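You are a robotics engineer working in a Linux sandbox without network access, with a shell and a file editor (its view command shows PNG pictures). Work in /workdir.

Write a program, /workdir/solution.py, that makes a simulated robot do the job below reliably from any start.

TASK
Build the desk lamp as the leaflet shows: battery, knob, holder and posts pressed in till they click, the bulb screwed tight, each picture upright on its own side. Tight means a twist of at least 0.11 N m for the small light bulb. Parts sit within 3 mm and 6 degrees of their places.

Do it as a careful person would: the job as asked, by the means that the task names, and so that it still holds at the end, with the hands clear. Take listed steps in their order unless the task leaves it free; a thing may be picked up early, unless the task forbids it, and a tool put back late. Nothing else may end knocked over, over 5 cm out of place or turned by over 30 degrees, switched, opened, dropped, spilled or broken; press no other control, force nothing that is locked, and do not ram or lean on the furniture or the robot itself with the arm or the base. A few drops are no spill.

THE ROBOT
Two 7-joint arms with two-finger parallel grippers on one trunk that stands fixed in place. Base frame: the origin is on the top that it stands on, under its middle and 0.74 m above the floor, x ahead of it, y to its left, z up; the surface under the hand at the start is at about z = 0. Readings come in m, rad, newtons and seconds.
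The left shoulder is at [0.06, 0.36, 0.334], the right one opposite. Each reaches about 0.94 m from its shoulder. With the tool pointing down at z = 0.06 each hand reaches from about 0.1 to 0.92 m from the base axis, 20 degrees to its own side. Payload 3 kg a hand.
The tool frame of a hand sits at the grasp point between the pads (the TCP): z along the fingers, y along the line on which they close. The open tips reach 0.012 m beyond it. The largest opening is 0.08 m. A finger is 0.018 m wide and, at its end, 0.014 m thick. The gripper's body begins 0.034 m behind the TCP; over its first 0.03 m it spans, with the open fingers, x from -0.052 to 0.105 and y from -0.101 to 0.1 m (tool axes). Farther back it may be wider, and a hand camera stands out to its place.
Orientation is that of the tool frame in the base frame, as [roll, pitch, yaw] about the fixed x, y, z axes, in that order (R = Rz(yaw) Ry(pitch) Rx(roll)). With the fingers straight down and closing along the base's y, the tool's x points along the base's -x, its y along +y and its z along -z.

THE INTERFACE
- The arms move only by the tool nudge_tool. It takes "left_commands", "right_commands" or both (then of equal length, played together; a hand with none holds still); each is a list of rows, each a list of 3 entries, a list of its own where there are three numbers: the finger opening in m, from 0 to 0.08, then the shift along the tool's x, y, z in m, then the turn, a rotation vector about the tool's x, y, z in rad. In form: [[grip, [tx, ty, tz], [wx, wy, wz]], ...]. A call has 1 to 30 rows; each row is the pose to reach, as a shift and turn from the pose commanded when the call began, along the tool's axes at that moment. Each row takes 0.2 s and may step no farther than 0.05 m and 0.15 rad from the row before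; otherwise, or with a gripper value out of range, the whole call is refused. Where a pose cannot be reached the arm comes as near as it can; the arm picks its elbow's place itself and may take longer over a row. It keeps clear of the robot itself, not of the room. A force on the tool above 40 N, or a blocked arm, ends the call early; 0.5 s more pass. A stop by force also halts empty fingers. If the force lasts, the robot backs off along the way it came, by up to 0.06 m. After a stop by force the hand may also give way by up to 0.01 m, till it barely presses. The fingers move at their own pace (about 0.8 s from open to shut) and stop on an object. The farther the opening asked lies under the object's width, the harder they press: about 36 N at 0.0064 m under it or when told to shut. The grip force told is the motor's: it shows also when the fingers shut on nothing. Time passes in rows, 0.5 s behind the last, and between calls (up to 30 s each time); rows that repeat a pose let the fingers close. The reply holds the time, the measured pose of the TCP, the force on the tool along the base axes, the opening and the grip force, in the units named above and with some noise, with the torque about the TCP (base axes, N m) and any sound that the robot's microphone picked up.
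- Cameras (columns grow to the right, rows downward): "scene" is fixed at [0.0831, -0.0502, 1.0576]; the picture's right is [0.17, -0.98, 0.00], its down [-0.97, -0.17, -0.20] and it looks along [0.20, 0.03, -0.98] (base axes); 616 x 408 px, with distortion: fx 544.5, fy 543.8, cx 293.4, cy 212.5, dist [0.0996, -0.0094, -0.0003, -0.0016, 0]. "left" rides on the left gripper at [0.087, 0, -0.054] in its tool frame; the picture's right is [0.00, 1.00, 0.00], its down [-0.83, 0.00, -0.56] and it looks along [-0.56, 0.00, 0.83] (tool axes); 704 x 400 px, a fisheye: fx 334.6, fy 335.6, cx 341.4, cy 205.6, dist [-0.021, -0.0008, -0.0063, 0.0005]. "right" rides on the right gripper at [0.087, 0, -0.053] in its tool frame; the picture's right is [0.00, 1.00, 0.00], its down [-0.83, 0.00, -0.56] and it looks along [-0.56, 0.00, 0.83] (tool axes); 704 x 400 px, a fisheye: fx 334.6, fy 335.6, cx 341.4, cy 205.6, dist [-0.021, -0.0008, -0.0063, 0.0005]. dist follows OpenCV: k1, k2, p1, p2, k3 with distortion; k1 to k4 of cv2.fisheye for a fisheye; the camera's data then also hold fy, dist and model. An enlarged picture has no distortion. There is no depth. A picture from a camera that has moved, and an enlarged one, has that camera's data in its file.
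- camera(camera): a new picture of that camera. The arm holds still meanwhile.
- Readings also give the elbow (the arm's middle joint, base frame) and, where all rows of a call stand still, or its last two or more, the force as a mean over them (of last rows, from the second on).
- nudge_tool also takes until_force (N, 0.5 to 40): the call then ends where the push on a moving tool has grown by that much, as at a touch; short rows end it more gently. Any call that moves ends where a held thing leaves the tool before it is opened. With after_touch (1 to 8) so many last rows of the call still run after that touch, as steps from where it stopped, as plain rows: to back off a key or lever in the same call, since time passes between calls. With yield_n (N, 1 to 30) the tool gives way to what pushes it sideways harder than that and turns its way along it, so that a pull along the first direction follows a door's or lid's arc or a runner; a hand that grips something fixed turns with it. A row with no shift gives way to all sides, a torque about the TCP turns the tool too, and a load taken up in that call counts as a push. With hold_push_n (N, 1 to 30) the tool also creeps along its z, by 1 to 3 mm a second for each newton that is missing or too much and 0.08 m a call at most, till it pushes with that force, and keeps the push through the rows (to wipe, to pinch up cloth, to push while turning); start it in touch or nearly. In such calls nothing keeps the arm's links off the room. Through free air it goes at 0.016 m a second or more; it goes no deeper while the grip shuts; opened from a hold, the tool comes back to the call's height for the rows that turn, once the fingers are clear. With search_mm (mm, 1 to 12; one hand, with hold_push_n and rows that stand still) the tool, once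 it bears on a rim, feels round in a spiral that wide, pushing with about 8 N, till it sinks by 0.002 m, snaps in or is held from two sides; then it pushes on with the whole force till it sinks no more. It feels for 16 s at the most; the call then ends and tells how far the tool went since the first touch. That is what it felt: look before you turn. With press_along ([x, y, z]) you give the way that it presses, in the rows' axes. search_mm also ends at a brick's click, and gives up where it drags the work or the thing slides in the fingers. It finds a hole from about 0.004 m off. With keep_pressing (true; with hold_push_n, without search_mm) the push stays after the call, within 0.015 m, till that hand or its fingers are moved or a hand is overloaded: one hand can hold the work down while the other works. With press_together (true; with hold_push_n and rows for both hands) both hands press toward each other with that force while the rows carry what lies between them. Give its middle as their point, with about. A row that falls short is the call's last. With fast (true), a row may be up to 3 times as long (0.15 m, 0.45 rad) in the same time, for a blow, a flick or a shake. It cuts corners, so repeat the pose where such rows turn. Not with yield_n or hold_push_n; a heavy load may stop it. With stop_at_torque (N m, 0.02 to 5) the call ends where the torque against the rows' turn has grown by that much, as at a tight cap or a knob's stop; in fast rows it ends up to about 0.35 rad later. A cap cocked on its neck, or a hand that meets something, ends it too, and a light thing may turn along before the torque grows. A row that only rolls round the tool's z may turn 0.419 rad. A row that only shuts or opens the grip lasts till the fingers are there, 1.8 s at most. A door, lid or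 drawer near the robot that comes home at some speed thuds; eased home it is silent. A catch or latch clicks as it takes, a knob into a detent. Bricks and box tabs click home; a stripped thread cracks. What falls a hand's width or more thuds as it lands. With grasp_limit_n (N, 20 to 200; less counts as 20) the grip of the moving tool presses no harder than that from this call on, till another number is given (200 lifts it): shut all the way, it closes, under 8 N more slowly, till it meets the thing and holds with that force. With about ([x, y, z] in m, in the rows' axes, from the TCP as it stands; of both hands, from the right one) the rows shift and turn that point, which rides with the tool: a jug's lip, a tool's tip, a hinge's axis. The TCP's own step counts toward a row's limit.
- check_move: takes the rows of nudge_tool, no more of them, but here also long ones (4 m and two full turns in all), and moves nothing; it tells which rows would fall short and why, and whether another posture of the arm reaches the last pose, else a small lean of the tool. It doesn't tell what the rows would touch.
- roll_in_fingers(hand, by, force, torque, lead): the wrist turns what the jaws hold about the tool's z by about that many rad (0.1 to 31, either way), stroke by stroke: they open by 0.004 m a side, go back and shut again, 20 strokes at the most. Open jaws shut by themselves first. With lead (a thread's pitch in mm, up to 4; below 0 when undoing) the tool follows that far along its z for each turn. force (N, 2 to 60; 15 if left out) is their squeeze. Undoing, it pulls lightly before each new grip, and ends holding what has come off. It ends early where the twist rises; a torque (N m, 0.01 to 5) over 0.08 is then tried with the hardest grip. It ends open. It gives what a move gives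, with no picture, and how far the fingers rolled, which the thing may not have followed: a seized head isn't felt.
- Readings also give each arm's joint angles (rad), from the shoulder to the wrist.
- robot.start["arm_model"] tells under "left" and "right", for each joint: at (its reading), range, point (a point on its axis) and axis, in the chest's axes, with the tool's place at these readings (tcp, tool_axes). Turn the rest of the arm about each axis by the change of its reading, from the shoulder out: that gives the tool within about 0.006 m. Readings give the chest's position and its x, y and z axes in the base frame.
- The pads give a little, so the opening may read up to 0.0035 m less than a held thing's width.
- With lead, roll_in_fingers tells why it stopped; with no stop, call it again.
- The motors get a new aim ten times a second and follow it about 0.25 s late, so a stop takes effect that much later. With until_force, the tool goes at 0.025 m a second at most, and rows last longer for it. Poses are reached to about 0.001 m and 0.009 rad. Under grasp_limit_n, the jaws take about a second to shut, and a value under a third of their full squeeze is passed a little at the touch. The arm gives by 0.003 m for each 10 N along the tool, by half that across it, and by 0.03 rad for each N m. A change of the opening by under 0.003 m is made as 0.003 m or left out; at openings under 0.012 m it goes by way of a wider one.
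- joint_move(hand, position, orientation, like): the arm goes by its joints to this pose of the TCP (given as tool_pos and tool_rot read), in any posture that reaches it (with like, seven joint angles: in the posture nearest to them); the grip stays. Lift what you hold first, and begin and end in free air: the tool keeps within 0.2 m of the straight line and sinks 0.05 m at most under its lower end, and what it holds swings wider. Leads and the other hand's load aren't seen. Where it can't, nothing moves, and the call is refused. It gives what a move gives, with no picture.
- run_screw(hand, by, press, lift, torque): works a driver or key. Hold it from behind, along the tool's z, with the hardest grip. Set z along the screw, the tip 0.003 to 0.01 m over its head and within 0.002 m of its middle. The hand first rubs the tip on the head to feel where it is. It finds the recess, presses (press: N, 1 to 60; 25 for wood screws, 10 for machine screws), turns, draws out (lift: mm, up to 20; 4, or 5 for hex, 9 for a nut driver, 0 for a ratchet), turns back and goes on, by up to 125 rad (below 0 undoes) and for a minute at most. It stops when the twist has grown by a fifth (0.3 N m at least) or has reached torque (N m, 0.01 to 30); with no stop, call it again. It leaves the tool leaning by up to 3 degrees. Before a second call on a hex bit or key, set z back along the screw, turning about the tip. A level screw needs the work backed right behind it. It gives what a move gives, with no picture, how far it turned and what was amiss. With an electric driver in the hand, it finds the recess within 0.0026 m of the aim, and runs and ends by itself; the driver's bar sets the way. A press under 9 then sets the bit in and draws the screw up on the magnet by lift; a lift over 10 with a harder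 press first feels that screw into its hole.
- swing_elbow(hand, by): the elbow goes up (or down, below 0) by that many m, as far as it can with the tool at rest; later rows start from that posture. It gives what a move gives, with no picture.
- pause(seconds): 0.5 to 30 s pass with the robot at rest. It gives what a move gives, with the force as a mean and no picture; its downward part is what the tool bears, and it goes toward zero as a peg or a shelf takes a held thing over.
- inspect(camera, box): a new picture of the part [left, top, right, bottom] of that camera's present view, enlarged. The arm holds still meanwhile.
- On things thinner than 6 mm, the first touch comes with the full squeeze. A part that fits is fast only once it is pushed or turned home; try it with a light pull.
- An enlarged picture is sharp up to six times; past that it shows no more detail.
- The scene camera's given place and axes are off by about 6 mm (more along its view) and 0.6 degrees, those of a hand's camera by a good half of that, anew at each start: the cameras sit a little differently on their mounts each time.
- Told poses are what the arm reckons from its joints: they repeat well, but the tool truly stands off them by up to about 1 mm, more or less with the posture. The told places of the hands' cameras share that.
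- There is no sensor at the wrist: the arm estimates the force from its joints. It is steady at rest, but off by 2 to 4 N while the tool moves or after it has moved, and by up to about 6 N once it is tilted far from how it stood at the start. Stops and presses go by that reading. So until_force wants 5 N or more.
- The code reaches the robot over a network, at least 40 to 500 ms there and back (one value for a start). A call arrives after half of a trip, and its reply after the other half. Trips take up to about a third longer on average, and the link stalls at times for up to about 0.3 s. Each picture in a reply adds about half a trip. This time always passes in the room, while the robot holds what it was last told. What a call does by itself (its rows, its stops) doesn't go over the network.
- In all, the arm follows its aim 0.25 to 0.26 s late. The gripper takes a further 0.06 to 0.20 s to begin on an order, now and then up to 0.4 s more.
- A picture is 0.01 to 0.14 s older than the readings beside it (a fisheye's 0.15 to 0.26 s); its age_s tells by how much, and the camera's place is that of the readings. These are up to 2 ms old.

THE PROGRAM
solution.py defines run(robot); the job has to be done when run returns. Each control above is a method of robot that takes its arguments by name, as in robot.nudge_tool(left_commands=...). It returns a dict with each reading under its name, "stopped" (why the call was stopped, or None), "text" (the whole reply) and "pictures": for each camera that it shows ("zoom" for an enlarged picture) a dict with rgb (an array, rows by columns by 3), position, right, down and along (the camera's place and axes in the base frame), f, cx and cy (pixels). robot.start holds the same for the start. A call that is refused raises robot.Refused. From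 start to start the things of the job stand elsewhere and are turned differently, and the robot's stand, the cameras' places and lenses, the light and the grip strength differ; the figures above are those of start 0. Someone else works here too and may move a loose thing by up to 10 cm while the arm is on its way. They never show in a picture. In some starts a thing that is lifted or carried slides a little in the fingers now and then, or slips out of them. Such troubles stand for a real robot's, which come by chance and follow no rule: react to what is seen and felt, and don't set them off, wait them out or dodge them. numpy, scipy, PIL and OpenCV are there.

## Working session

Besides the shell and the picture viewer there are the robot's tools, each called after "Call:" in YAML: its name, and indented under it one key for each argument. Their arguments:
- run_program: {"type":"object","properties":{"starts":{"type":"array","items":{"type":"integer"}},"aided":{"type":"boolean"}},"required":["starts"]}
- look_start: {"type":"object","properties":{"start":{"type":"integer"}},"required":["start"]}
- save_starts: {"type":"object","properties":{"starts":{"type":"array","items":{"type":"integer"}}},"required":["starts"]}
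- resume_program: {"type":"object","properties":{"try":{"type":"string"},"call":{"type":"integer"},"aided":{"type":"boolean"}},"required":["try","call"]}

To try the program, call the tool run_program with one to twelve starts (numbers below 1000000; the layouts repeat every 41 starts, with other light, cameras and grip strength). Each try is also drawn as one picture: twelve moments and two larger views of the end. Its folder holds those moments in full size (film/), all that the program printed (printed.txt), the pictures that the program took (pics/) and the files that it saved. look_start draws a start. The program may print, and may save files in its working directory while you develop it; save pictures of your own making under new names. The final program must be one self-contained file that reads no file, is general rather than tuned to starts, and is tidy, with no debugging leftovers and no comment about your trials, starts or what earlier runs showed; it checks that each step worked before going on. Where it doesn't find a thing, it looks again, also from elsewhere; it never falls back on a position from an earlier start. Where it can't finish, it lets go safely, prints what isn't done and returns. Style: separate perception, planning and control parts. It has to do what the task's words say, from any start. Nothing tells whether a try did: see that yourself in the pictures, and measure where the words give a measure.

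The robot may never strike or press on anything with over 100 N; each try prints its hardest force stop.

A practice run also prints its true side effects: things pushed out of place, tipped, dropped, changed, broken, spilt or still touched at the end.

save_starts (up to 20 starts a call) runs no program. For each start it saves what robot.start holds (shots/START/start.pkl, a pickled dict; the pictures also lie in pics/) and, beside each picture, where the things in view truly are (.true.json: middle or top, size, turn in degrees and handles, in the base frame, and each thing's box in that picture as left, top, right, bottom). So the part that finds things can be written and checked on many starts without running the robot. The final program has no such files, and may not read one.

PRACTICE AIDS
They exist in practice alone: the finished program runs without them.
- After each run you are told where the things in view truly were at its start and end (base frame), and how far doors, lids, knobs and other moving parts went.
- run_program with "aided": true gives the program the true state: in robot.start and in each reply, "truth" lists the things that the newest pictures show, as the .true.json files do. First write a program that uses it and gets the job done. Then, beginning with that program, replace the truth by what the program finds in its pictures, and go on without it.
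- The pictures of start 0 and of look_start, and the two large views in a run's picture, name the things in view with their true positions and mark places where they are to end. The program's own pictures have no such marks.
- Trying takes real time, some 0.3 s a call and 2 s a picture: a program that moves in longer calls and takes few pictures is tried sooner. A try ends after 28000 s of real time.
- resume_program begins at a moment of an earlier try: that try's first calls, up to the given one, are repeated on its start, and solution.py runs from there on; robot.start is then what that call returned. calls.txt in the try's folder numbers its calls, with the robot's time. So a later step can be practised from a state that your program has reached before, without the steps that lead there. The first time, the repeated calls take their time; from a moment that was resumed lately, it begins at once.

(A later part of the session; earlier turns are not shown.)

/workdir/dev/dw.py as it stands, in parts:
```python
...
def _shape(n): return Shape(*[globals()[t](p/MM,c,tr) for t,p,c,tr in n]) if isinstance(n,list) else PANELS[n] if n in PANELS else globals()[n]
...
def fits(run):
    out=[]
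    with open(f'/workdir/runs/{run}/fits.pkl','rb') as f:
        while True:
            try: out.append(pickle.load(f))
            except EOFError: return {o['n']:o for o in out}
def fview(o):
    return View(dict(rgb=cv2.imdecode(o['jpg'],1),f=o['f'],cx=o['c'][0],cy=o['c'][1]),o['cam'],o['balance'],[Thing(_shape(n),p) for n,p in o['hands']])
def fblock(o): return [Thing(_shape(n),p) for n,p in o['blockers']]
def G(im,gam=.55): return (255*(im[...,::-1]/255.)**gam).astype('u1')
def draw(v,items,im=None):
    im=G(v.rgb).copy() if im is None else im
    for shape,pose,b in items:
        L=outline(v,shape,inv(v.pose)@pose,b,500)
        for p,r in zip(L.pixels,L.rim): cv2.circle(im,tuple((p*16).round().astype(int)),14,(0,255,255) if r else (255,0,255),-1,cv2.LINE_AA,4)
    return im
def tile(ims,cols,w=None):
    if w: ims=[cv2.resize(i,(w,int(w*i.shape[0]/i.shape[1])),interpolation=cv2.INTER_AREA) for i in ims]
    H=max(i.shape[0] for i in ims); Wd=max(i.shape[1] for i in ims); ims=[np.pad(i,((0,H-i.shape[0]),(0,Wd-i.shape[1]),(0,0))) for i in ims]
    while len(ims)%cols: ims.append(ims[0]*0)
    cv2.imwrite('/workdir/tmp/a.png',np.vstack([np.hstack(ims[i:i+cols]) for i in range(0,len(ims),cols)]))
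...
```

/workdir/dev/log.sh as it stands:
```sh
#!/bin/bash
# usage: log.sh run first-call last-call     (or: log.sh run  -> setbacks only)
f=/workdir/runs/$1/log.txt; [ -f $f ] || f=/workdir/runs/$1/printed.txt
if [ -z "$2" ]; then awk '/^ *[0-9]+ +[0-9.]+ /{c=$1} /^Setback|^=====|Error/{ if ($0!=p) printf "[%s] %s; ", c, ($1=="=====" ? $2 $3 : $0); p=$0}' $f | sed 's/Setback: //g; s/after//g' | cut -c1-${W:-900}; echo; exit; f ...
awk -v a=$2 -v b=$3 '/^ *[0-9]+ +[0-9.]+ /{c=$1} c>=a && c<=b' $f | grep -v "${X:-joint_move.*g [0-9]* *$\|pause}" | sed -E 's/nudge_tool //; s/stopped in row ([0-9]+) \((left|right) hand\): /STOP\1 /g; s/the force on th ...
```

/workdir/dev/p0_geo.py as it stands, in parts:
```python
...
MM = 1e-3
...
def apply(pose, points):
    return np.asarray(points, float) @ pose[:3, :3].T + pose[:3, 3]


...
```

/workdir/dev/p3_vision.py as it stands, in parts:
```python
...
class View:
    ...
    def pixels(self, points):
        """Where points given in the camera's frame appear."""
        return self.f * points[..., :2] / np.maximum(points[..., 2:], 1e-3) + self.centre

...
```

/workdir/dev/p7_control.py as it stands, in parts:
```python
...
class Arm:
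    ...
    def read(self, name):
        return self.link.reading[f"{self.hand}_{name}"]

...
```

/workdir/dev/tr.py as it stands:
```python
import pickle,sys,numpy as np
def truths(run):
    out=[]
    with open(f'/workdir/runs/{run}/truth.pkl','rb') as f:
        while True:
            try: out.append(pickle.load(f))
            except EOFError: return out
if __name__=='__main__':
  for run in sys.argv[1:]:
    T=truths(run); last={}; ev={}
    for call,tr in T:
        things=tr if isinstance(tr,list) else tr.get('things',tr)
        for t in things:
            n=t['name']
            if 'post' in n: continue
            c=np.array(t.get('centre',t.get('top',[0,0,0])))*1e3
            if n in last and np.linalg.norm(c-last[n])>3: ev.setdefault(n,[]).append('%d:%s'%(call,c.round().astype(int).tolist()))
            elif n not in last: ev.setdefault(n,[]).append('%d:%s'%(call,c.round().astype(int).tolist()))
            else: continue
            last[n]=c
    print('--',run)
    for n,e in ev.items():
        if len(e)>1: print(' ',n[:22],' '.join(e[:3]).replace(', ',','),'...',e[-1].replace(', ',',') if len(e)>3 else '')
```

Call:
run_program:
  starts: [0,1,3,9]
  aided: true

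```text
start 0: the program ran to its end; ended at 1184 s after 709 calls; force stops 0; side effects: none; picture: runs/021_start0/film.png
truly, at the start (base frame, m): lamp base middle [0.305, 0.003, 0.018], turned 52.0 degrees; green tree panel middle [0.414, 0.423, 0.059], turned -86.0 degrees; blue rocket panel middle [0.427, 0.259, 0.059], turned -86.0 degrees; yellow star panel middle [0.433, 0.178, 0.059], turned -86.0 degrees; red heart panel middle [0.418, 0.341, 0.059], turned -86.0 degrees; lamp roof middle [0.231, 0.255, 0.012], turned 115.0 degrees; corner post middle [0.356, -0.197, 0.072], turned -97.0 degrees; corner post middle [0.349, -0.249, 0.072], turned -97.0 degrees; corner post middle [0.343, -0.3, 0.072], turned -97.0 degrees; corner post middle [0.337, -0.352, 0.072], turned -97.0 degrees; bulb holder middle [0.471, 0.008, 0.014], turned 163.0 degrees; small light bulb middle [0.495, -0.146, 0.014], turned -75.0 degrees; lamp battery middle [0.079, -0.183, 0.009], turned 120.0 degrees; dimmer knob middle [0.419, -0.277, 0.009], turned -51.0 degrees; lamp leaflet middle [0.652, -0.013, 0.133], turned -90.0 degrees; lamp parts stand middle [0.311, -0.27, 0.009], turned -97.0 degrees
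truly, at the end (base frame, m): lamp base middle [0.305, 0.004, 0.018], turned 52.0 degrees; green tree panel middle [0.249, 0.046, 0.075], turned -128.0 degrees; blue rocket panel middle [0.257, -0.01, 0.075], turned -38.0 degrees; yellow star panel middle [0.306, 0.053, 0.075], turned -38.0 degrees; red heart panel middle [0.313, -0.002, 0.075], turned -127.0 degrees; lamp roof middle [0.281, 0.021, 0.142], turned 143.0 degrees; corner post middle [0.225, 0.015, 0.074], turned -37.0 degrees; corner post middle [0.274, 0.078, 0.074], turned -128.0 degrees; corner post middle [0.288, -0.034, 0.074], turned -128.0 degrees; corner post middle [0.337, 0.029, 0.074], turned -38.0 degrees; bulb holder middle [0.281, 0.022, 0.028], turned -131.0 degrees; small light bulb middle [0.281, 0.022, 0.063], turned -160.0 degrees; lamp battery middle [0.336, -0.052, 0.029], turned 52.0 degrees; dimmer knob middle [0.373, -0.003, 0.033], turned -1.0 degrees
The lamp is built.

start 1: the program ran to its end; ended at 1617 s after 945 calls; force stops 5, the hardest at 53 N; side effects: none; picture: runs/021_start1/film.png
truly, at the start (base frame, m): lamp base middle [0.264, 0.076, 0.018], turned 99.0 degrees; green tree panel middle [0.413, 0.489, 0.059], turned -95.0 degrees; blue rocket panel middle [0.4, 0.326, 0.059], turned -95.0 degrees; yellow star panel middle [0.393, 0.244, 0.059], turned -95.0 degrees; red heart panel middle [0.404, 0.408, 0.059], turned -95.0 degrees; lamp roof middle [0.215, 0.332, 0.012], turned 157.0 degrees; corner post middle [0.438, -0.087, 0.072], turned -90.0 degrees; corner post middle [0.438, -0.139, 0.072], turned -90.0 degrees; corner post middle [0.438, -0.191, 0.072], turned -90.0 degrees; corner post middle [0.438, -0.243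, 0.072], turned -90.0 degrees; bulb holder middle [0.504, -0.019, 0.014], turned 105.0 degrees; small light bulb middle [0.48, 0.089, 0.014], turned -61.0 degrees; lamp battery middle [0.25, 0.191, 0.009], turned 160.0 degrees; dimmer knob middle [0.171, -0.101, 0.009], turned 165.0 degrees; panel stand middle [0.402, 0.367, 0.01], turned -95.0 degrees; lamp leaflet middle [0.66, 0.11, 0.133], turned -90.0 degrees
truly, at the end (base frame, m): lamp base middle [0.274, 0.076, 0.018], turned 102.0 degrees; green tree panel middle [0.205, 0.062, 0.075], turned -78.0 degrees; blue rocket panel middle [0.253, 0.032, 0.075], turned 11.0 degrees; yellow star panel middle [0.236, 0.11, 0.075], turned -168.0 degrees; red heart panel middle [0.284, 0.078, 0.075], turned 101.0 degrees; lamp roof middle [0.244, 0.071, 0.142], turned -169.0 degrees; corner post middle [0.213, 0.023, 0.074], turned -78.0 degrees; corner post middle [0.197, 0.101, 0.074], turned -168.0 degrees; corner post middle [0.292, 0.039, 0.074], turned -169.0 degrees; corner post middle [0.276, 0.118, 0.074], turned -168.0 degrees; bulb holder middle [0.244, 0.071, 0.028], turned 99.0 degrees; small light bulb middle [0.245, 0.071, 0.062], turned 25.0 degrees; lamp battery middle [0.335, 0.067, 0.031], turned 102.0 degrees; dimmer knob middle [0.323, 0.123, 0.033], turned 175.0 degrees
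The lamp is built.

start 3: the program ran to its end; ended at 480 s after 231 calls; force stops 0; side effects: none; picture: runs/021_start3/film.png
truly, at the start (base frame, m): lamp base middle [0.368, 0.014, 0.018], turned -93.0 degrees; green tree panel middle [0.483, 0.397, 0.059], turned -92.0 degrees; blue rocket panel middle [0.477, 0.233, 0.059], turned -92.0 degrees; yellow star panel middle [0.473, 0.151, 0.059], turned -92.0 degrees; red heart panel middle [0.477, 0.315, 0.059], turned -92.0 degrees; lamp roof middle [0.186, 0.211, 0.012], turned -62.0 degrees; corner post middle [0.368, -0.208, 0.072], turned -83.0 degrees; corner post middle [0.375, -0.259, 0.072], turned -83.0 degrees; corner post middle [0.382, -0.311, 0.072], turned -83.0 degrees; corner post middle [0.389, -0.363, 0.072], turned -83.0 degrees; bulb holder middle [0.139, -0.006, 0.014], turned -157.0 degrees; small light bulb middle [0.467, -0.2, 0.014], turned 25.0 degrees; lamp battery middle [0.344, -0.086, 0.009], turned -7.0 degrees; dimmer knob middle [0.188, -0.145, 0.009], turned 165.0 degrees; lamp leaflet middle [0.645, 0.046, 0.133], turned -91.0 degrees; panel stand middle [0.477, 0.274, 0.01], turned -92.0 degrees
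truly, at the end (base frame, m): lamp base middle [0.369, 0.013, 0.018], turned -93.0 degrees; green tree panel middle [0.483, 0.397, 0.059], turned -92.0 degrees; blue rocket panel middle [0.477, 0.233, 0.059], turned -92.0 degrees; yellow star panel middle [0.473, 0.151, 0.059], turned -92.0 degrees; red heart panel middle [0.477, 0.315, 0.059], turned -92.0 degrees; lamp roof middle [0.186, 0.211, 0.012], turned -62.0 degrees; corner post middle [0.368, -0.208, 0.072], turned -83.0 degrees; corner post middle [0.375, -0.259, 0.072], turned -83.0 degrees; corner post middle [0.382, -0.311, 0.072], turned -83.0 degrees; corner post middle [0.389, -0.363, 0.072], turned -83.0 degrees; bulb holder middle [0.139, -0.006, 0.014], turned -157.0 degrees; small light bulb middle [0.467, -0.2, 0.014], turned 25.0 degrees; lamp battery middle [0.313, 0.038, 0.031], turned -93.0 degrees; dimmer knob middle [0.188, -0.145, 0.009], turned 165.0 degrees
Stopped, because the battery couldn't be fitted. Not fitted: battery, knob, holder, bulb, post 1, post 2, post 3, post 4, tree, rocket, star, heart, roof.

start 9: the program ran to its end; ended at 1743 s after 847 calls; force stops 1, the hardest at 40 N; side effects: none; picture: runs/021_start9/film.png
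truly, at the start (base frame, m): lamp base middle [0.17, 0.018, 0.018], turned -72.0 degrees; green tree panel middle [0.387, 0.518, 0.059], turned -77.0 degrees; blue rocket panel middle [0.423, 0.358, 0.059], turned -77.0 degrees; yellow star panel middle [0.441, 0.278, 0.059], turned -77.0 degrees; red heart panel middle [0.402, 0.437, 0.059], turned -77.0 degrees; lamp roof middle [0.261, 0.28, 0.012], turned -173.0 degrees; corner post middle [0.52, 0.025, 0.072], turned -100.0 degrees; corner post middle [0.51, -0.027, 0.072], turned -100.0 degrees; corner post middle [0.501, -0.078, 0.072], turned -100.0 degrees; corner post middle [0.492, -0.129, 0.072], turned -100.0 degrees; bulb holder middle [0.375, 0.105, 0.014], turned -135.0 degrees; small light bulb middle [0.415, -0.201, 0.014], turned 22.0 degrees; lamp battery middle [0.507, -0.293, 0.009], turned 163.0 degrees; dimmer knob middle [0.306, -0.208, 0.009], turned 149.0 degrees; lamp leaflet middle [0.671, 0.081, 0.133], turned -91.0 degrees; panel stand middle [0.412, 0.398, 0.01], turned -77.0 degrees
truly, at the end (base frame, m): lamp base middle [0.199, -0.078, 0.018], turned -72.0 degrees; green tree panel middle [0.266, -0.057, 0.075], turned -72.0 degrees; blue rocket panel middle [0.216, -0.031, 0.075], turned 18.0 degrees; yellow star panel middle [0.24, -0.107, 0.075], turned 18.0 degrees; red heart panel middle [0.19, -0.081, 0.075], turned -72.0 degrees; lamp roof middle [0.228, -0.07, 0.142], turned -162.0 degrees; corner post middle [0.254, -0.019, 0.074], turned -72.0 degrees; corner post middle [0.278, -0.095, 0.074], turned -73.0 degrees; corner post middle [0.177, -0.043, 0.074], turned 18.0 degrees; corner post middle [0.202, -0.12, 0.074], turned -72.0 degrees; bulb holder middle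 [0.228, -0.069, 0.028], turned 105.0 degrees; small light bulb middle [0.228, -0.069, 0.061], turned -179.0 degrees; lamp battery middle [0.137, -0.072, 0.029], turned -72.0 degrees; dimmer knob middle [0.155, -0.13, 0.033], turned 103.0 degrees
The lamp is built.
```

```bash
cd /workdir/dev; for s in 0 1 3 9; do echo "## $s"; W=1500 ./log.sh 021_start$s; done
```

```text
## 0
[63] battery; [118] knob; [157] holder; [219] bulb; [340] post1; [384] post2; [421] post3; [464] post4; [505] tree; [545] rocket; [582] star; [621] heart; [664] roof; [709] end; 

## 1
[64] battery; [142] the battery stands proud; [190] the battery didn't go in; [226] stopped in row 1 (right hand): the force on the tool passed its limit at 40 N (the readings are from  the stop); the commanded pose is now the measured one; [241] knob; [280] holder; [353] bulb; [369] the bulb or something else was in the fingers' way; [415] stopped in row 3 (left hand): the force on the tool passed its limit at 53 N (the readings are from  the stop) (hand on the other arm); the commanded pose is now the measured one; [416] stopped (left hand): the force on the tool passed its limit at 40 N (the readings are from  the stop); the commanded pose is now the measured one; [560] post1; [601] post2; [644] post3; [683] post4; [723] tree; [768] rocket; [807] star; [851] heart; [894] roof; [945] end; 

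## 3
[66] battery; [141] the battery stands proud; [158] the battery didn't come to lie between the fingers; [187] there is no way on with the battery; [231] end; 

## 9
[64] battery; [86] the battery isn't where it was; [146] knob; [188] holder; [257] bulb; [387] post1; [432] post2; [469] post3; [510] post4; [553] tree; [592] rocket; [632] star; [676] heart; [730] roof; [742] the roof or something else was in the fingers' way; [847] end; 
```

```bash
cd /workdir/dev; W=200 ./log.sh 021_start3 88 160 | grep -v joint_move | sed 's/nudge_tool//' | cut -c1-175
```

```text
 88 181.8 travel left [312.5 43.9 80.7] F [-1.2 -3.8 0.7] Mz -0.02 w 25.8 g 28 rows 3 [10.05 -0.4 59.1 -0. -0. -0. ] {'uf': 10.0} 
 fit 105 (call 90) locate BASE match 0.80 moved [0.25 -0.1 -0.0 1.1 -1.8 0.6]
 fit 106 (call 91) gauge BATTERY match 0.80 moved [-0.11 -0. 0.0 1.5 0.3 1.2 ]
 92 184.9 line_up left [312.5 43.8 63. ] F [-1.2 -4.2 -1.9] Mz -0.02 w 25.8 g 29 rows 1 [2.9 0.34 18.2 -2.4 0.3 -0.1] {'uf': 8.0} 
 fit 107 (call 94) locate BASE match 0.84 moved [-0.24 0.0 0.0 0.8 -2.3 1.1]
 fit 108 (call 95) gauge BATTERY match 0.80 moved [0.01 0. -0.0 0.4 0.7 -0.4 ]
 96 187.7 line_up left [312.2 43.2 54.3] F [-0.9 -1.9 -1. ] Mz -0.05 w 25.8 g 29 rows 1 [1.24 -0.1 8.5 -3.4 -0.7 -0.7] {'uf': 8.0} 
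 98 189.5 home_in left [312.2 43.2 54.1] F [-0.6 -1.9 -0.8] Mz -0.04 w 25.8 g 28 rows 1 [0.47 0.0 -0.1 5.2 -2.6 -2.7] 
 99 191.0 home_in left [312.6 43.7 48. ] F [-1. -2.8 -1.5] Mz -0.10 w 25.8 g 29 rows 5 [1.01 -0.0 5.9 0. 0. 0. ] 
 101 194.4 lower left [312.8 43.9 42.2] F [-0.5 -1.4 1.1] Mz -0.10 w 25.8 g 29 rows 10 [2.2 -0.13 12.8 0. 0. 0. ] {'uf': 8.0} STOP9 force
 103 198.1 insert left [313.1 43.7 38.8] F [-0.8 -0.8 5.3] Mz -0.17 w 26.2 g 29 rows 12 [2.82 -0.1 16.5 0. 0. -0. ] {'uf': 32.0} STOP10 force
 105 199.9 relax left [313.1 43.8 38.9] F [-2.2 -0.9 6. ] Mz -0.21 w 26.2 g 29 rows 1 [-0.02 0. -0.1 1.6 -0.9 -1.9] 
 fit 109 (call 107) gauge BATTERY match 0.64 moved [-1.53 0.0 -5.4 -3.5 83.7 -3.2 ]
 108 203.0 let_go left [313. 43.8 39.1] F [-0.1 -3. -1. ] Mz -0.16 w 37.1 g 0 rows 1 [0. 0. 0. -0. -0. 0.] 
 109 204.3 let_go left [311.6 43.9 97.5] F [0.9 -2.4 -1.5] Mz -0.22 w 37.1 g 0 rows 3 [-10.51 0.3 -59.0 -0. -0. 0. ] 
 111 206.1 return_to left [307.6 35.8 90.3] F [-0.3 -0.3 -0.8] Mz -0.05 w 37.1 g 0 rows 1 [-6.71 -4.3 8.5 1.6 0.0 -1.9] 
 112 207.3 press_home left [307.6 36. 90.2] F [-0.4 -0.3 -1. ] Mz -0.05 w 0.0 g 22 rows 1 [0. 0. 0. 0. 0. 0.] 
 114 210.8 press_home left [307.3 36.1 52.6] F [0.3 -0.9 2.1] Mz -0.16 w 0.0 g 22 rows 2 [7.18 -0.8 41.4 1.6 0.0 -1.9] {'uf': 8.0} STOP2 force
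 116 214.1 press_home left [307.6 35.6 52.6] F [0.5 -2.3 1.4] Mz -0.17 w 0.0 g 22 rows 9 [2.69 -0.4 16.1 0. 0. 0. ] {'uf': 36.0} STOP9 force
 117 215.2 let_go left [306.5 35.8 52.4] F [0.4 -1.8 -0.1] Mz -0.31 w 39.9 g 0 rows 1 [-0. 0. -0. 0. 0. -0.] 
 118 216.2 let_go left [306.4 36.6 99.8] F [-0.1 -2.7 -1.5] Mz -0.21 w 39.9 g 0 rows 2 [-7.71 -0.1 -47.0 1.5 -9.0 2.8] 
 fit 110 (call 120) locate BASE match 0.79 moved [0.38 -0.9 0.1 0.8 -2.6 2.5]
 fit 111 (call 121) confirm BATTERY match 0.52 moved [2.02 0.2 3.9 -22.9 -15.3 -0.2]
 122 218.5 return_to left [307. 34.2 90.2] F [-1. -2.7 -1.8] Mz -0.06 w 39.9 g 0 rows 1 [0.04 0.9 9.3 -7.3 1.9 4.9] 
 123 219.7 press_home left [307. 34.2 90.2] F [-0.9 -2.7 -1.9] Mz -0.06 w 0.0 g 23 rows 1 [0. 0. 0. 0. 0. 0.] 
 125 223.2 press_home left [307.7 35. 53. ] F [1.1 -2.3 -1. ] Mz -0.09 w 0.0 g 22 rows 2 [7.88 0.1 41.0 -1.0 0.0 -5.9] {'uf': 8.0} STOP2 force
 127 226.4 press_home left [307.6 35.4 52.9] F [-1.3 -2.2 1.1] Mz -0.10 w 0.0 g 23 rows 9 [2.64 -0.4 16.4 1.1 -0.0 0.9] {'uf': 36.0} STOP8 force
 128 227.6 let_go left [307.6 35.4 52.7] F [-0.3 -3.3 -2.2] Mz -0.12 w 39.9 g 0 rows 1 [0. 0. -0. -0. -0. -0.] 
 129 228.6 let_go left [307.1 34.7 99.9] F [0.4 -2.7 -4.2] Mz -0.21 w 39.9 g 0 rows 2 [-8.92 0.1 -46.6 -0.8 -1.0 0.9] 
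 fit 112 (call 131) locate BASE match 0.78 moved [0.06 -0.2 0.2 1.0 -2.9 -1.5 ]
 fit 113 (call 132) confirm BATTERY match 0.39 moved [0.23 0.4 2.5 -8.5 -33.8 1.0]
 133 230.8 return_to left [307.9 34.3 90.2] F [-0.2 -1.3 -1.2] Mz 0.02 w 39.9 g 0 rows 1 [1.75 0.0 9.2 -0.8 -1.0 0.9] 
 134 231.9 press_home left [307.8 34.3 90.2] F [-0.4 -1.2 -1.3] Mz 0.02 w 0.0 g 23 rows 1 [0. 0. 0. 0. 0. 0.] 
 136 235.4 press_home left [307. 34.7 52.8] F [-0.2 -1.7 -0.4] Mz -0.19 w 0.0 g 23 rows 2 [7.57 -0.8 41.0 7.1 -1.0 0.9] {'uf': 8.0} STOP2 force
 138 238.6 press_home left [306.4 35. 52.8] F [-0.6 0. -0.1] Mz -0.14 w 0.0 g 23 rows 9 [2.87 0.4 16.1 0.1 3.9 1.0] {'uf': 36.0} STOP8 force
 139 240.2 let_go left [306.3 34.9 52.6] F [-0.1 -1.6 -3.3] Mz -0.07 w 39.9 g 0 rows 1 [0. -0. 0. -0. -0. -0.] 
 140 241.1 let_go left [309. 33.6 100. ] F [-0.8 -2.3 -1.7] Mz -0.04 w 39.9 g 0 rows 2 [-8.75 1.4 -46.8 -1. 2. 0.0] 
 fit 114 (call 142) locate BASE match 0.80 moved [0.14 -0.0 0.0 1.1 -2.9 0.1]
 fit 115 (call 143) confirm BATTERY match 0.39 moved [0.09 0.4 2.4 -6.4 -33.4 -0.4]
Setback: the battery stands proud
 144 244.4 travel left [308.8 33.8 200.5] F [-1.5 -2.6 -2.2] Mz -0.08 w 39.9 g 0 rows 4 [-17.51 0.6 -98.4 0. 0. 0. ] 
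 148 255.3 travel right [312.6 40.9 96.2] F [0.1 -0.3 1.4] Mz 0.20 w 80.1 g 0 rows 5 [0.16 0.3 120. -0. -0. 0. ] {'uf': 10.0} 
 149 256.3 pick right [312.7 40.9 96.2] F [0.3 -0.4 1.3] Mz 0.18 w 60.0 g 0 rows 1 [-0. 0. 0. -0. -0. 0.] 
 fit 116 (call 151) locate BATTERY match 0.85 moved [-0.85 -3.4 -0.1 -2.5 0.3 4.1 ]
 152 259.1 close_on right [312.6 37.4 71.7] F [0.2 -1.2 0.9] Mz -0.03 w 38.1 g 0 rows 2 [3.25 0.3 24.9 -0.9 3.2 -5.2] {'uf': 8.0} 
 154 262.1 close_on right [312.6 37.9 35.7] F [-0.2 -1.2 -1.1] Mz 0.08 w 38.1 g 0 rows 2 [-0.26 0.4 35.6 -0.9 1.2 1.7] {'uf': 8.0} 
 155 263.1 close_on right [312.4 37.8 35.6] F [-0.9 -0.5 -0.5] Mz 0.05 w 33.2 g 29 rows 1 [-0. -0. 0. -0. 0. -0.] 
 157 265.1 let_go right [312.4 37.7 35.6] F [-0.1 -0.7 -0.6] Mz 0.03 w 37.1 g 0 rows 1 [-0. -0. 0. -0. 0. -0.] 
 158 266.2 let_go right [311.6 38.4 96.3] F [-0.1 0.7 -1.5] Mz 0.07 w 37.1 g 0 rows 3 [-0. -0. -60. -0. 0. -0.] 
Setback: the battery didn't come to lie between the fingers
 159 267.7 travel right [312.7 38.2 216.4] F [1.2 0. 0.1] Mz -0.01 w 37.1 g 0 rows 4 [0.15 -0.3 -120. -0. 0. -0. ] 
```

View /workdir/runs/021_start0/film.png

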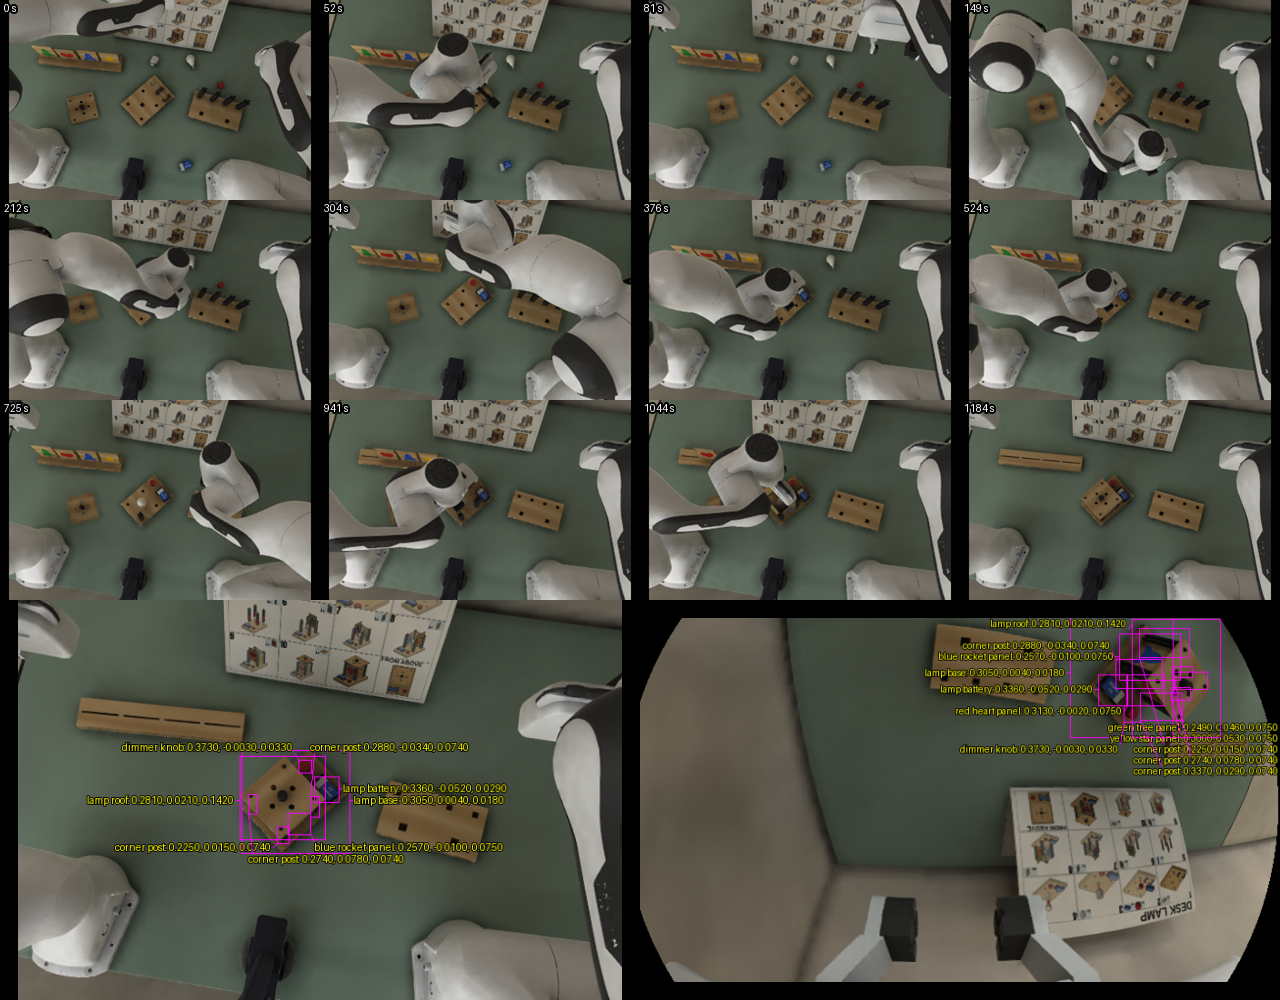

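```bash
cd /workdir/dev; cat > /tmp/z.py <<'EOF'
import sys; sys.argv=['x']
exec(open('/workdir/dev/dw.py').read().split("if __name__")[0])
F=fits('021_start3'); ims=[]
for n in (109,115,116):
    o=F[n]; ims.append(draw(fview(o),[(_shape(o['shape']),o['pose'],fblock(o))]))
o=[f for f in F.values() if f['who']=='calibrate'][0]; v=fview(o); c=v.pixels(apply(inv(v.pose)@o['pose'],np.array([-25,-58,25])*MM)).astype(int); ims.append(G(v.rgb)[max(c[1]-130,0):c[1]+130,max(c[0]-130,0):c[0]+130])
tile(ims,4,400)
EOF
python3 /tmp/z.py; for s in 0 9; do awk '/^===== battery/,/^===== knob/' ../runs/021_start$s/log.txt | grep -E " (home_in|lower|insert|relax|press_home) |confirm" | grep -v pause | sed -E 's/nudge_tool //; s/ +/ /g' | cut -c1-190 | tail -7; done; grep -c respin ../runs/021_start3/log.txt
```

```text
 100 194.9 lower left [335.3 -52.4 45.7] F [0. 0.8 4.7] Mz 0.21 w 47.6 g 36 rows 6 [ 1.36 -0.04 6.87 -0. 0. -0. ] {'until_force': 8.0} stopped in row 6 (left hand): force
 102 198.5 insert left [335.1 -52.3 43.8] F [-0.7 2.8 6.3] Mz 0.22 w 47.6 g 36 rows 10 [ 2.72 -0.07 13.34 -0. 0. -0. ] {'until_force': 19.2} stopped in row 8 (left hand): force
 104 200.5 relax left [335.1 -52.3 43.8] F [-0.6 2.7 6.2] Mz 0.20 w 47.6 g 36 rows 1 [-0. -0. -0. 0. 0. 0.] 
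 111 208.7 press_home left [333.9 -44.8 90.4] F [1. 1.7 4.7] Mz 0.24 w 0.0 g 27 rows 1 [ 0. 0. 0. 0. -0. 0.] 
 113 212.3 press_home left [333.9 -45.2 56.2] F [-1.2 2.4 3.1] Mz 0.07 w 0.0 g 27 rows 2 [ 8.04 -0.21 41.22 -0. -1. -0.01] {'until_force': 8.0} stopped in row 2 (left hand): force
 115 216.3 press_home left [333.1 -45.2 51.1] F [0.5 1.3 4. ] Mz 0.22 w 0.0 g 27 rows 10 [ 3.5 -0.39 19.49 -0. -1. -0.01] {'until_force': 36.0} {'heard': 'snap'} stopped in row 10 (left hand
 fit 100 (call 120) confirm BATTERY match 0.75 moved [-0.14 -0.71 0.63 -1.42 1.16 1.56]
 133 317.7 home_in right [135.6 -70.4 45.4] F [1. 0. 0.3] Mz -0.08 w 26.1 g 27 rows 5 [-0.23 0.13 -0.04 0. 0. -0. ] 
 135 321.0 home_in right [135.9 -71. 44.8] F [-0.1 0.7 -0.1] Mz 0.13 w 26.1 g 27 rows 5 [ 0.31 -0.21 0.05 0. 0. -0. ] 
 137 324.2 home_in right [136.4 -70.2 45.1] F [ 0.2 -0.4 0.1] Mz 0.08 w 26.1 g 27 rows 5 [-0.22 -0.16 -0.04 0. 0. -0. ] 
 139 328.0 lower right [136.3 -71.2 40.6] F [ 0.6 1.1 -0.9] Mz 0.08 w 26.1 g 27 rows 10 [-1.96 0.3 12.86 0. 0. -0. ] {'until_force': 8.0} stopped in row 7 (right hand): force
 141 332.5 insert right [135.8 -70.8 34. ] F [-1.5 0.9 1.5] Mz -0.04 w 26.1 g 27 rows 13 [-3.25 -0.03 18.06 -0. 0. -0. ] {'until_force': 32.0} {'heard': 'snap'} stopped in row 12 (right hand
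 143 335.0 relax right [135.8 -70.9 34. ] F [-2.3 0.1 1.1] Mz -0.04 w 25.8 g 27 rows 1 [ 0.09 0.03 0.02 0. 0. -0. ] 
 fit 164 (call 148) confirm BATTERY match 0.79 moved [ 0.44 0.42 0.85 -2.02 6.17 -0.78]
450
```

View /workdir/tmp/a.png

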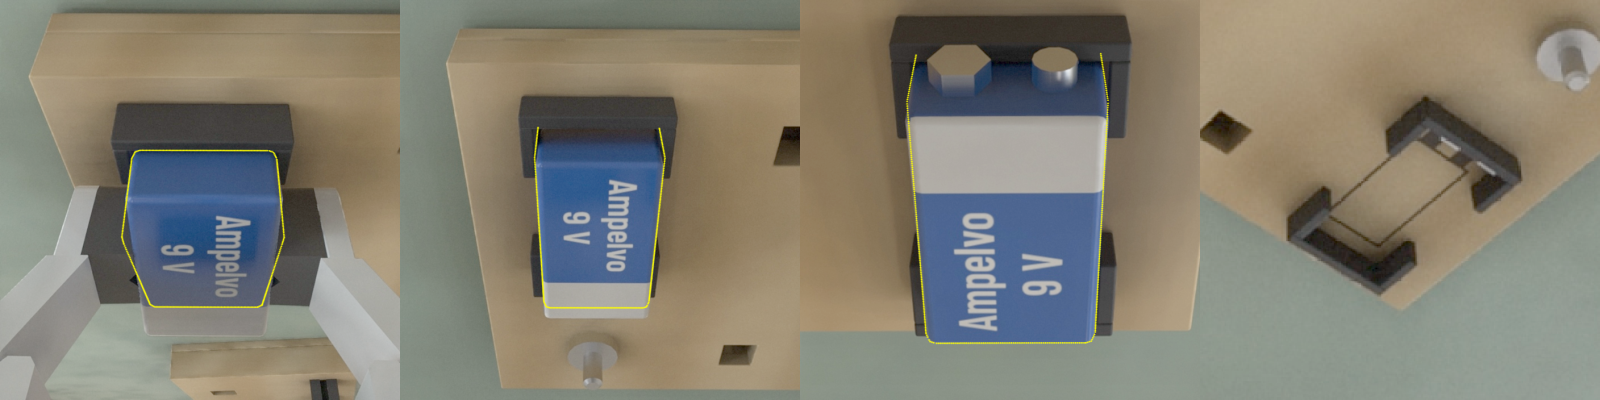

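```bash
cd /workdir/dev; X='respin\|pause' W=200 ./log.sh 021_start1 358 372 | cut -c1-175; echo ...; X='respin\|pause' W=200 ./log.sh 021_start1 396 436 | cut -c1-175; python3 tr.py 021_start1 | grep bulb
```

```text
 358 610.8 travel right joint_move [265.2 -215.9 237.6] F [-1.8 -2.2 -0.3] Mz -0.47 w 39.9 g 0 
 359 613.8 travel right joint_move [329.9 -342.4 469.9] F [1.6 -0.5 -4.1] Mz -0.15 w 39.9 g 0 
 360 615.8 travel left joint_move [450.4 227.8 390.8] F [-0.6 1.3 0.4] Mz 0.27 w 37.8 g 0 
 361 617.8 travel left joint_move [498.4 89.8 211.6] F [-0.8 2.1 0.5] Mz 0.38 w 37.8 g 0 
 362 624.0 travel left [498.8 90. 71.8] F [-1.4 0.3 1. ] Mz 0.42 w 37.8 g 0 rows 6 [-65.66 -23.9 121.3 -0. -0. 0. ] {'uf': 10.0} 
 363 625.1 pick left [498.2 90.8 71.9] F [-1.5 0.2 0.9] Mz 0.36 w 59.6 g 0 rows 1 [0. -0. 0. -0. -0. 0.] 
 fit 208 (call 365) locate BULB match 0.80 moved [0.72 -0.7 -0.2 0.2 -0.9 8.1]
 366 628.2 close_on left [486.9 89.3 50.5] F [0.2 2. 0.8] Mz 0.40 w 45.8 g 0 rows 1 [-0.44 -1.1 24.5 0.5 -0.5 -6.4] {'uf': 8.0} 
 368 631.8 close_on left [469.9 87.8 21.6] F [-1.2 2.1 2. ] Mz 0.42 w 45.8 g 0 rows 2 [-0.02 -0.0 35.7 0.5 -0.5 -6.4] {'uf': 8.0} STOP2 force
 369 632.9 close_on left [489.9 89.4 55.8] F [-2.6 -0.1 -1.8] Mz 0.20 w 45.8 g 0 rows 2 [0. -0. -40. 0. -0. 0.] 
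Setback: the bulb or something else was in the fingers' way
 370 634.9 travel left [489.8 88.7 215.7] F [-0.4 0.8 -2.4] Mz 0.13 w 45.8 g 0 rows 6 [74.88 27.7 -138.6 0. -0. 0. ] 
 371 636.9 travel left joint_move [446.5 227.9 390.2] F [-1.7 0.8 -0.3] Mz 0.03 w 45.8 g 0 
 372 638.9 travel left joint_move [329.9 341.8 470.2] F [-0.6 -0.3 0.4] Mz 0.06 w 45.8 g 0 
...
 397 705.4 pick left [469.1 89.1 63.9] F [-1.9 1.8 -0.9] Mz 0.24 w 33.4 g 32 rows 4 [21.07 -7.6 -39.0 0. 0. -0. ] 
 398 708.4 travel left [469.4 88.4 223.9] F [-1.1 1.8 -1.3] Mz 0.16 w 33.2 g 32 rows 6 [74.92 -27.2 -138.7 0. 0. -0. ] 
 399 710.7 travel left joint_move [460.3 113.1 226.7] F [-0.7 0.1 -0.1] Mz -0.24 w 33.2 g 32 
 400 712.2 travel left [460.5 112.8 206.4] F [-2.6 1. 0.7] Mz 0.28 w 33.2 g 32 rows 1 [-14.87 5.5 12.1 -0. 0. -0. ] {'uf': 10.0} 
 402 714.7 hand_over left [459.4 64.8 171.1] F [-1.9 1.9 -0.5] Mz -0.03 w 33.2 g 32 rows 3 [0.48 0.2 59.8 0.1 2.5 -0.2] 
 403 716.7 travel right joint_move [432.2 -109.5 390.6] F [-0.8 -3.4 -0.5] Mz -0.16 w 39.9 g 0 
 404 718.6 travel right joint_move [459.7 12.1 206.5] F [-4.8 -5.2 1.2] Mz -0.51 w 39.9 g 0 
 405 719.7 hand_over right [459.8 12.2 206.6] F [-4.5 -4.2 0. ] Mz -0.39 w 60.1 g 0 rows 1 [-0. -0. 0. -0. 0. -0.] 
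 fit 210 (call 407) gauge BULB match 0.73 moved [-0.67 -0.2 0.5 2.7 83.3 0.4]
 fit 211 (call 408) taker BULB match 0.69 moved [-0.13 0.7 -0.5 -0.7 2.0 -0.3]
 409 724.1 close_on right [458.7 34.5 193.7] F [-2.4 -4.3 -1. ] Mz -0.24 w 46.0 g 0 rows 2 [2.77 2.5 25.6 68.4 -42.4 23.3] {'uf': 8.0} 
 411 727.3 close_on right [460.5 58.9 172.5] F [-4. -6.1 4.7] Mz -0.15 w 46.0 g 0 rows 2 [-0.07 0.4 35.1 -1.4 -4.1 0.7 ] {'uf': 8.0} 
 412 733.0 close_on right [459.7 60. 171.7] F [-1.3 -8.1 3.1] Mz -0.04 w 34.9 g 32 rows 1 [-0. 0. -0. -0. -0. 0.] 
 414 736.0 let_go left [459.4 66.6 169.7] F [-2.3 1.4 -1. ] Mz 0.09 w 44.1 g 0 rows 1 [-0. -0. 0. -0. -0. -0.] 
 415 737.4 let_go left [453.3 88.3 187.3] F [-1.8 -1.3 -0.9] Mz 0.02 w 44.1 g 1 rows 3 [0. 0. -60. -0. -0. -0.] STOP3 the force on the tool passed its limit at 53 N (the readi
Setback: STOP3 the force on the tool passed its limit at 53 N (the readings are from after the stop) (hand on the other arm); the commanded pose is now the measured one
 416 739.6 travel left joint_move [461.8 101.3 204.8] F [1. 6.2 2. ] Mz -0.02 w 45.4 g 4 stopped (left hand): the force on the tool passed its limit at 40 N (the readings are 
Setback: stopped (left hand): the force on the tool passed its limit at 40 N (the readings are from after the stop); the commanded pose is now the measured one
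 417 742.0 travel right joint_move [450.4 -75.7 399.8] F [-2.2 -2.4 -1.8] Mz -0.24 w 33.2 g 32 
 418 744.1 travel right joint_move [329.6 -342.2 469.8] F [2.4 0.8 -3.2] Mz -0.04 w 33.2 g 32 
 419 745.1 travel left [458.4 97.5 222.8] F [-3.2 1.5 -0.8] Mz 0.04 w 44.1 g 0 rows 1 [14.7 -5.77 -12.2 0. 0. 0. ] 
 420 747.3 travel left joint_move [380.2 -49.5 448.3] F [-1.1 0.7 0. ] Mz 0.08 w 44.1 g 0 
 423 750.3 travel left joint_move [380.2 100.6 447.9] F [-0.8 0.6 0. ] Mz 0.14 w 44.1 g 0 
 426 753.7 travel left joint_move [370.5 330.3 449.1] F [-1.3 0.6 -0.3] Mz 0.25 w 44.1 g 0 
 429 786.8 travel left joint_move [330. 342.1 469.8] F [-1.4 0.3 -1.5] Mz -0.01 w 44.1 g 0 
 430 790.8 travel right joint_move [264.4 -211.8 245.7] F [-3.2 -3.1 2.6] Mz -0.60 w 33.2 g 32 
 431 792.4 travel right joint_move [300.2 -118.7 226.4] F [0.5 -1.3 -0.7] Mz -0.34 w 33.2 g 32 
 432 794.0 travel right joint_move [244.3 72.9 248.5] F [1.3 -0.5 -2.3] Mz -0.01 w 33.2 g 32 
 433 799.5 travel right [243.9 72.4 129.2] F [0.9 0. -0.3] Mz 0.00 w 33.2 g 32 rows 5 [0.77 0.7 119.9 0. 0. 0. ] {'uf': 10.0} 
 fit 212 (call 435) locate BASE match 0.78 moved [-0.33 0.1 0.2 -0.2 0.6 -0.4]
 fit 213 (call 436) gauge BULB match 0.55 moved [0.42 -0.0 1.3 -4.6 -5.8 0.4]
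  bulb holder 1:[504,-19,14] 294:[504,-20,59] 295:[504,-21,219] ... 350:[245,72,27]
  small light bulb 1:[480,89,14] 397:[479,89,56] 398:[479,89,216] ... 537:[246,71,63]
```

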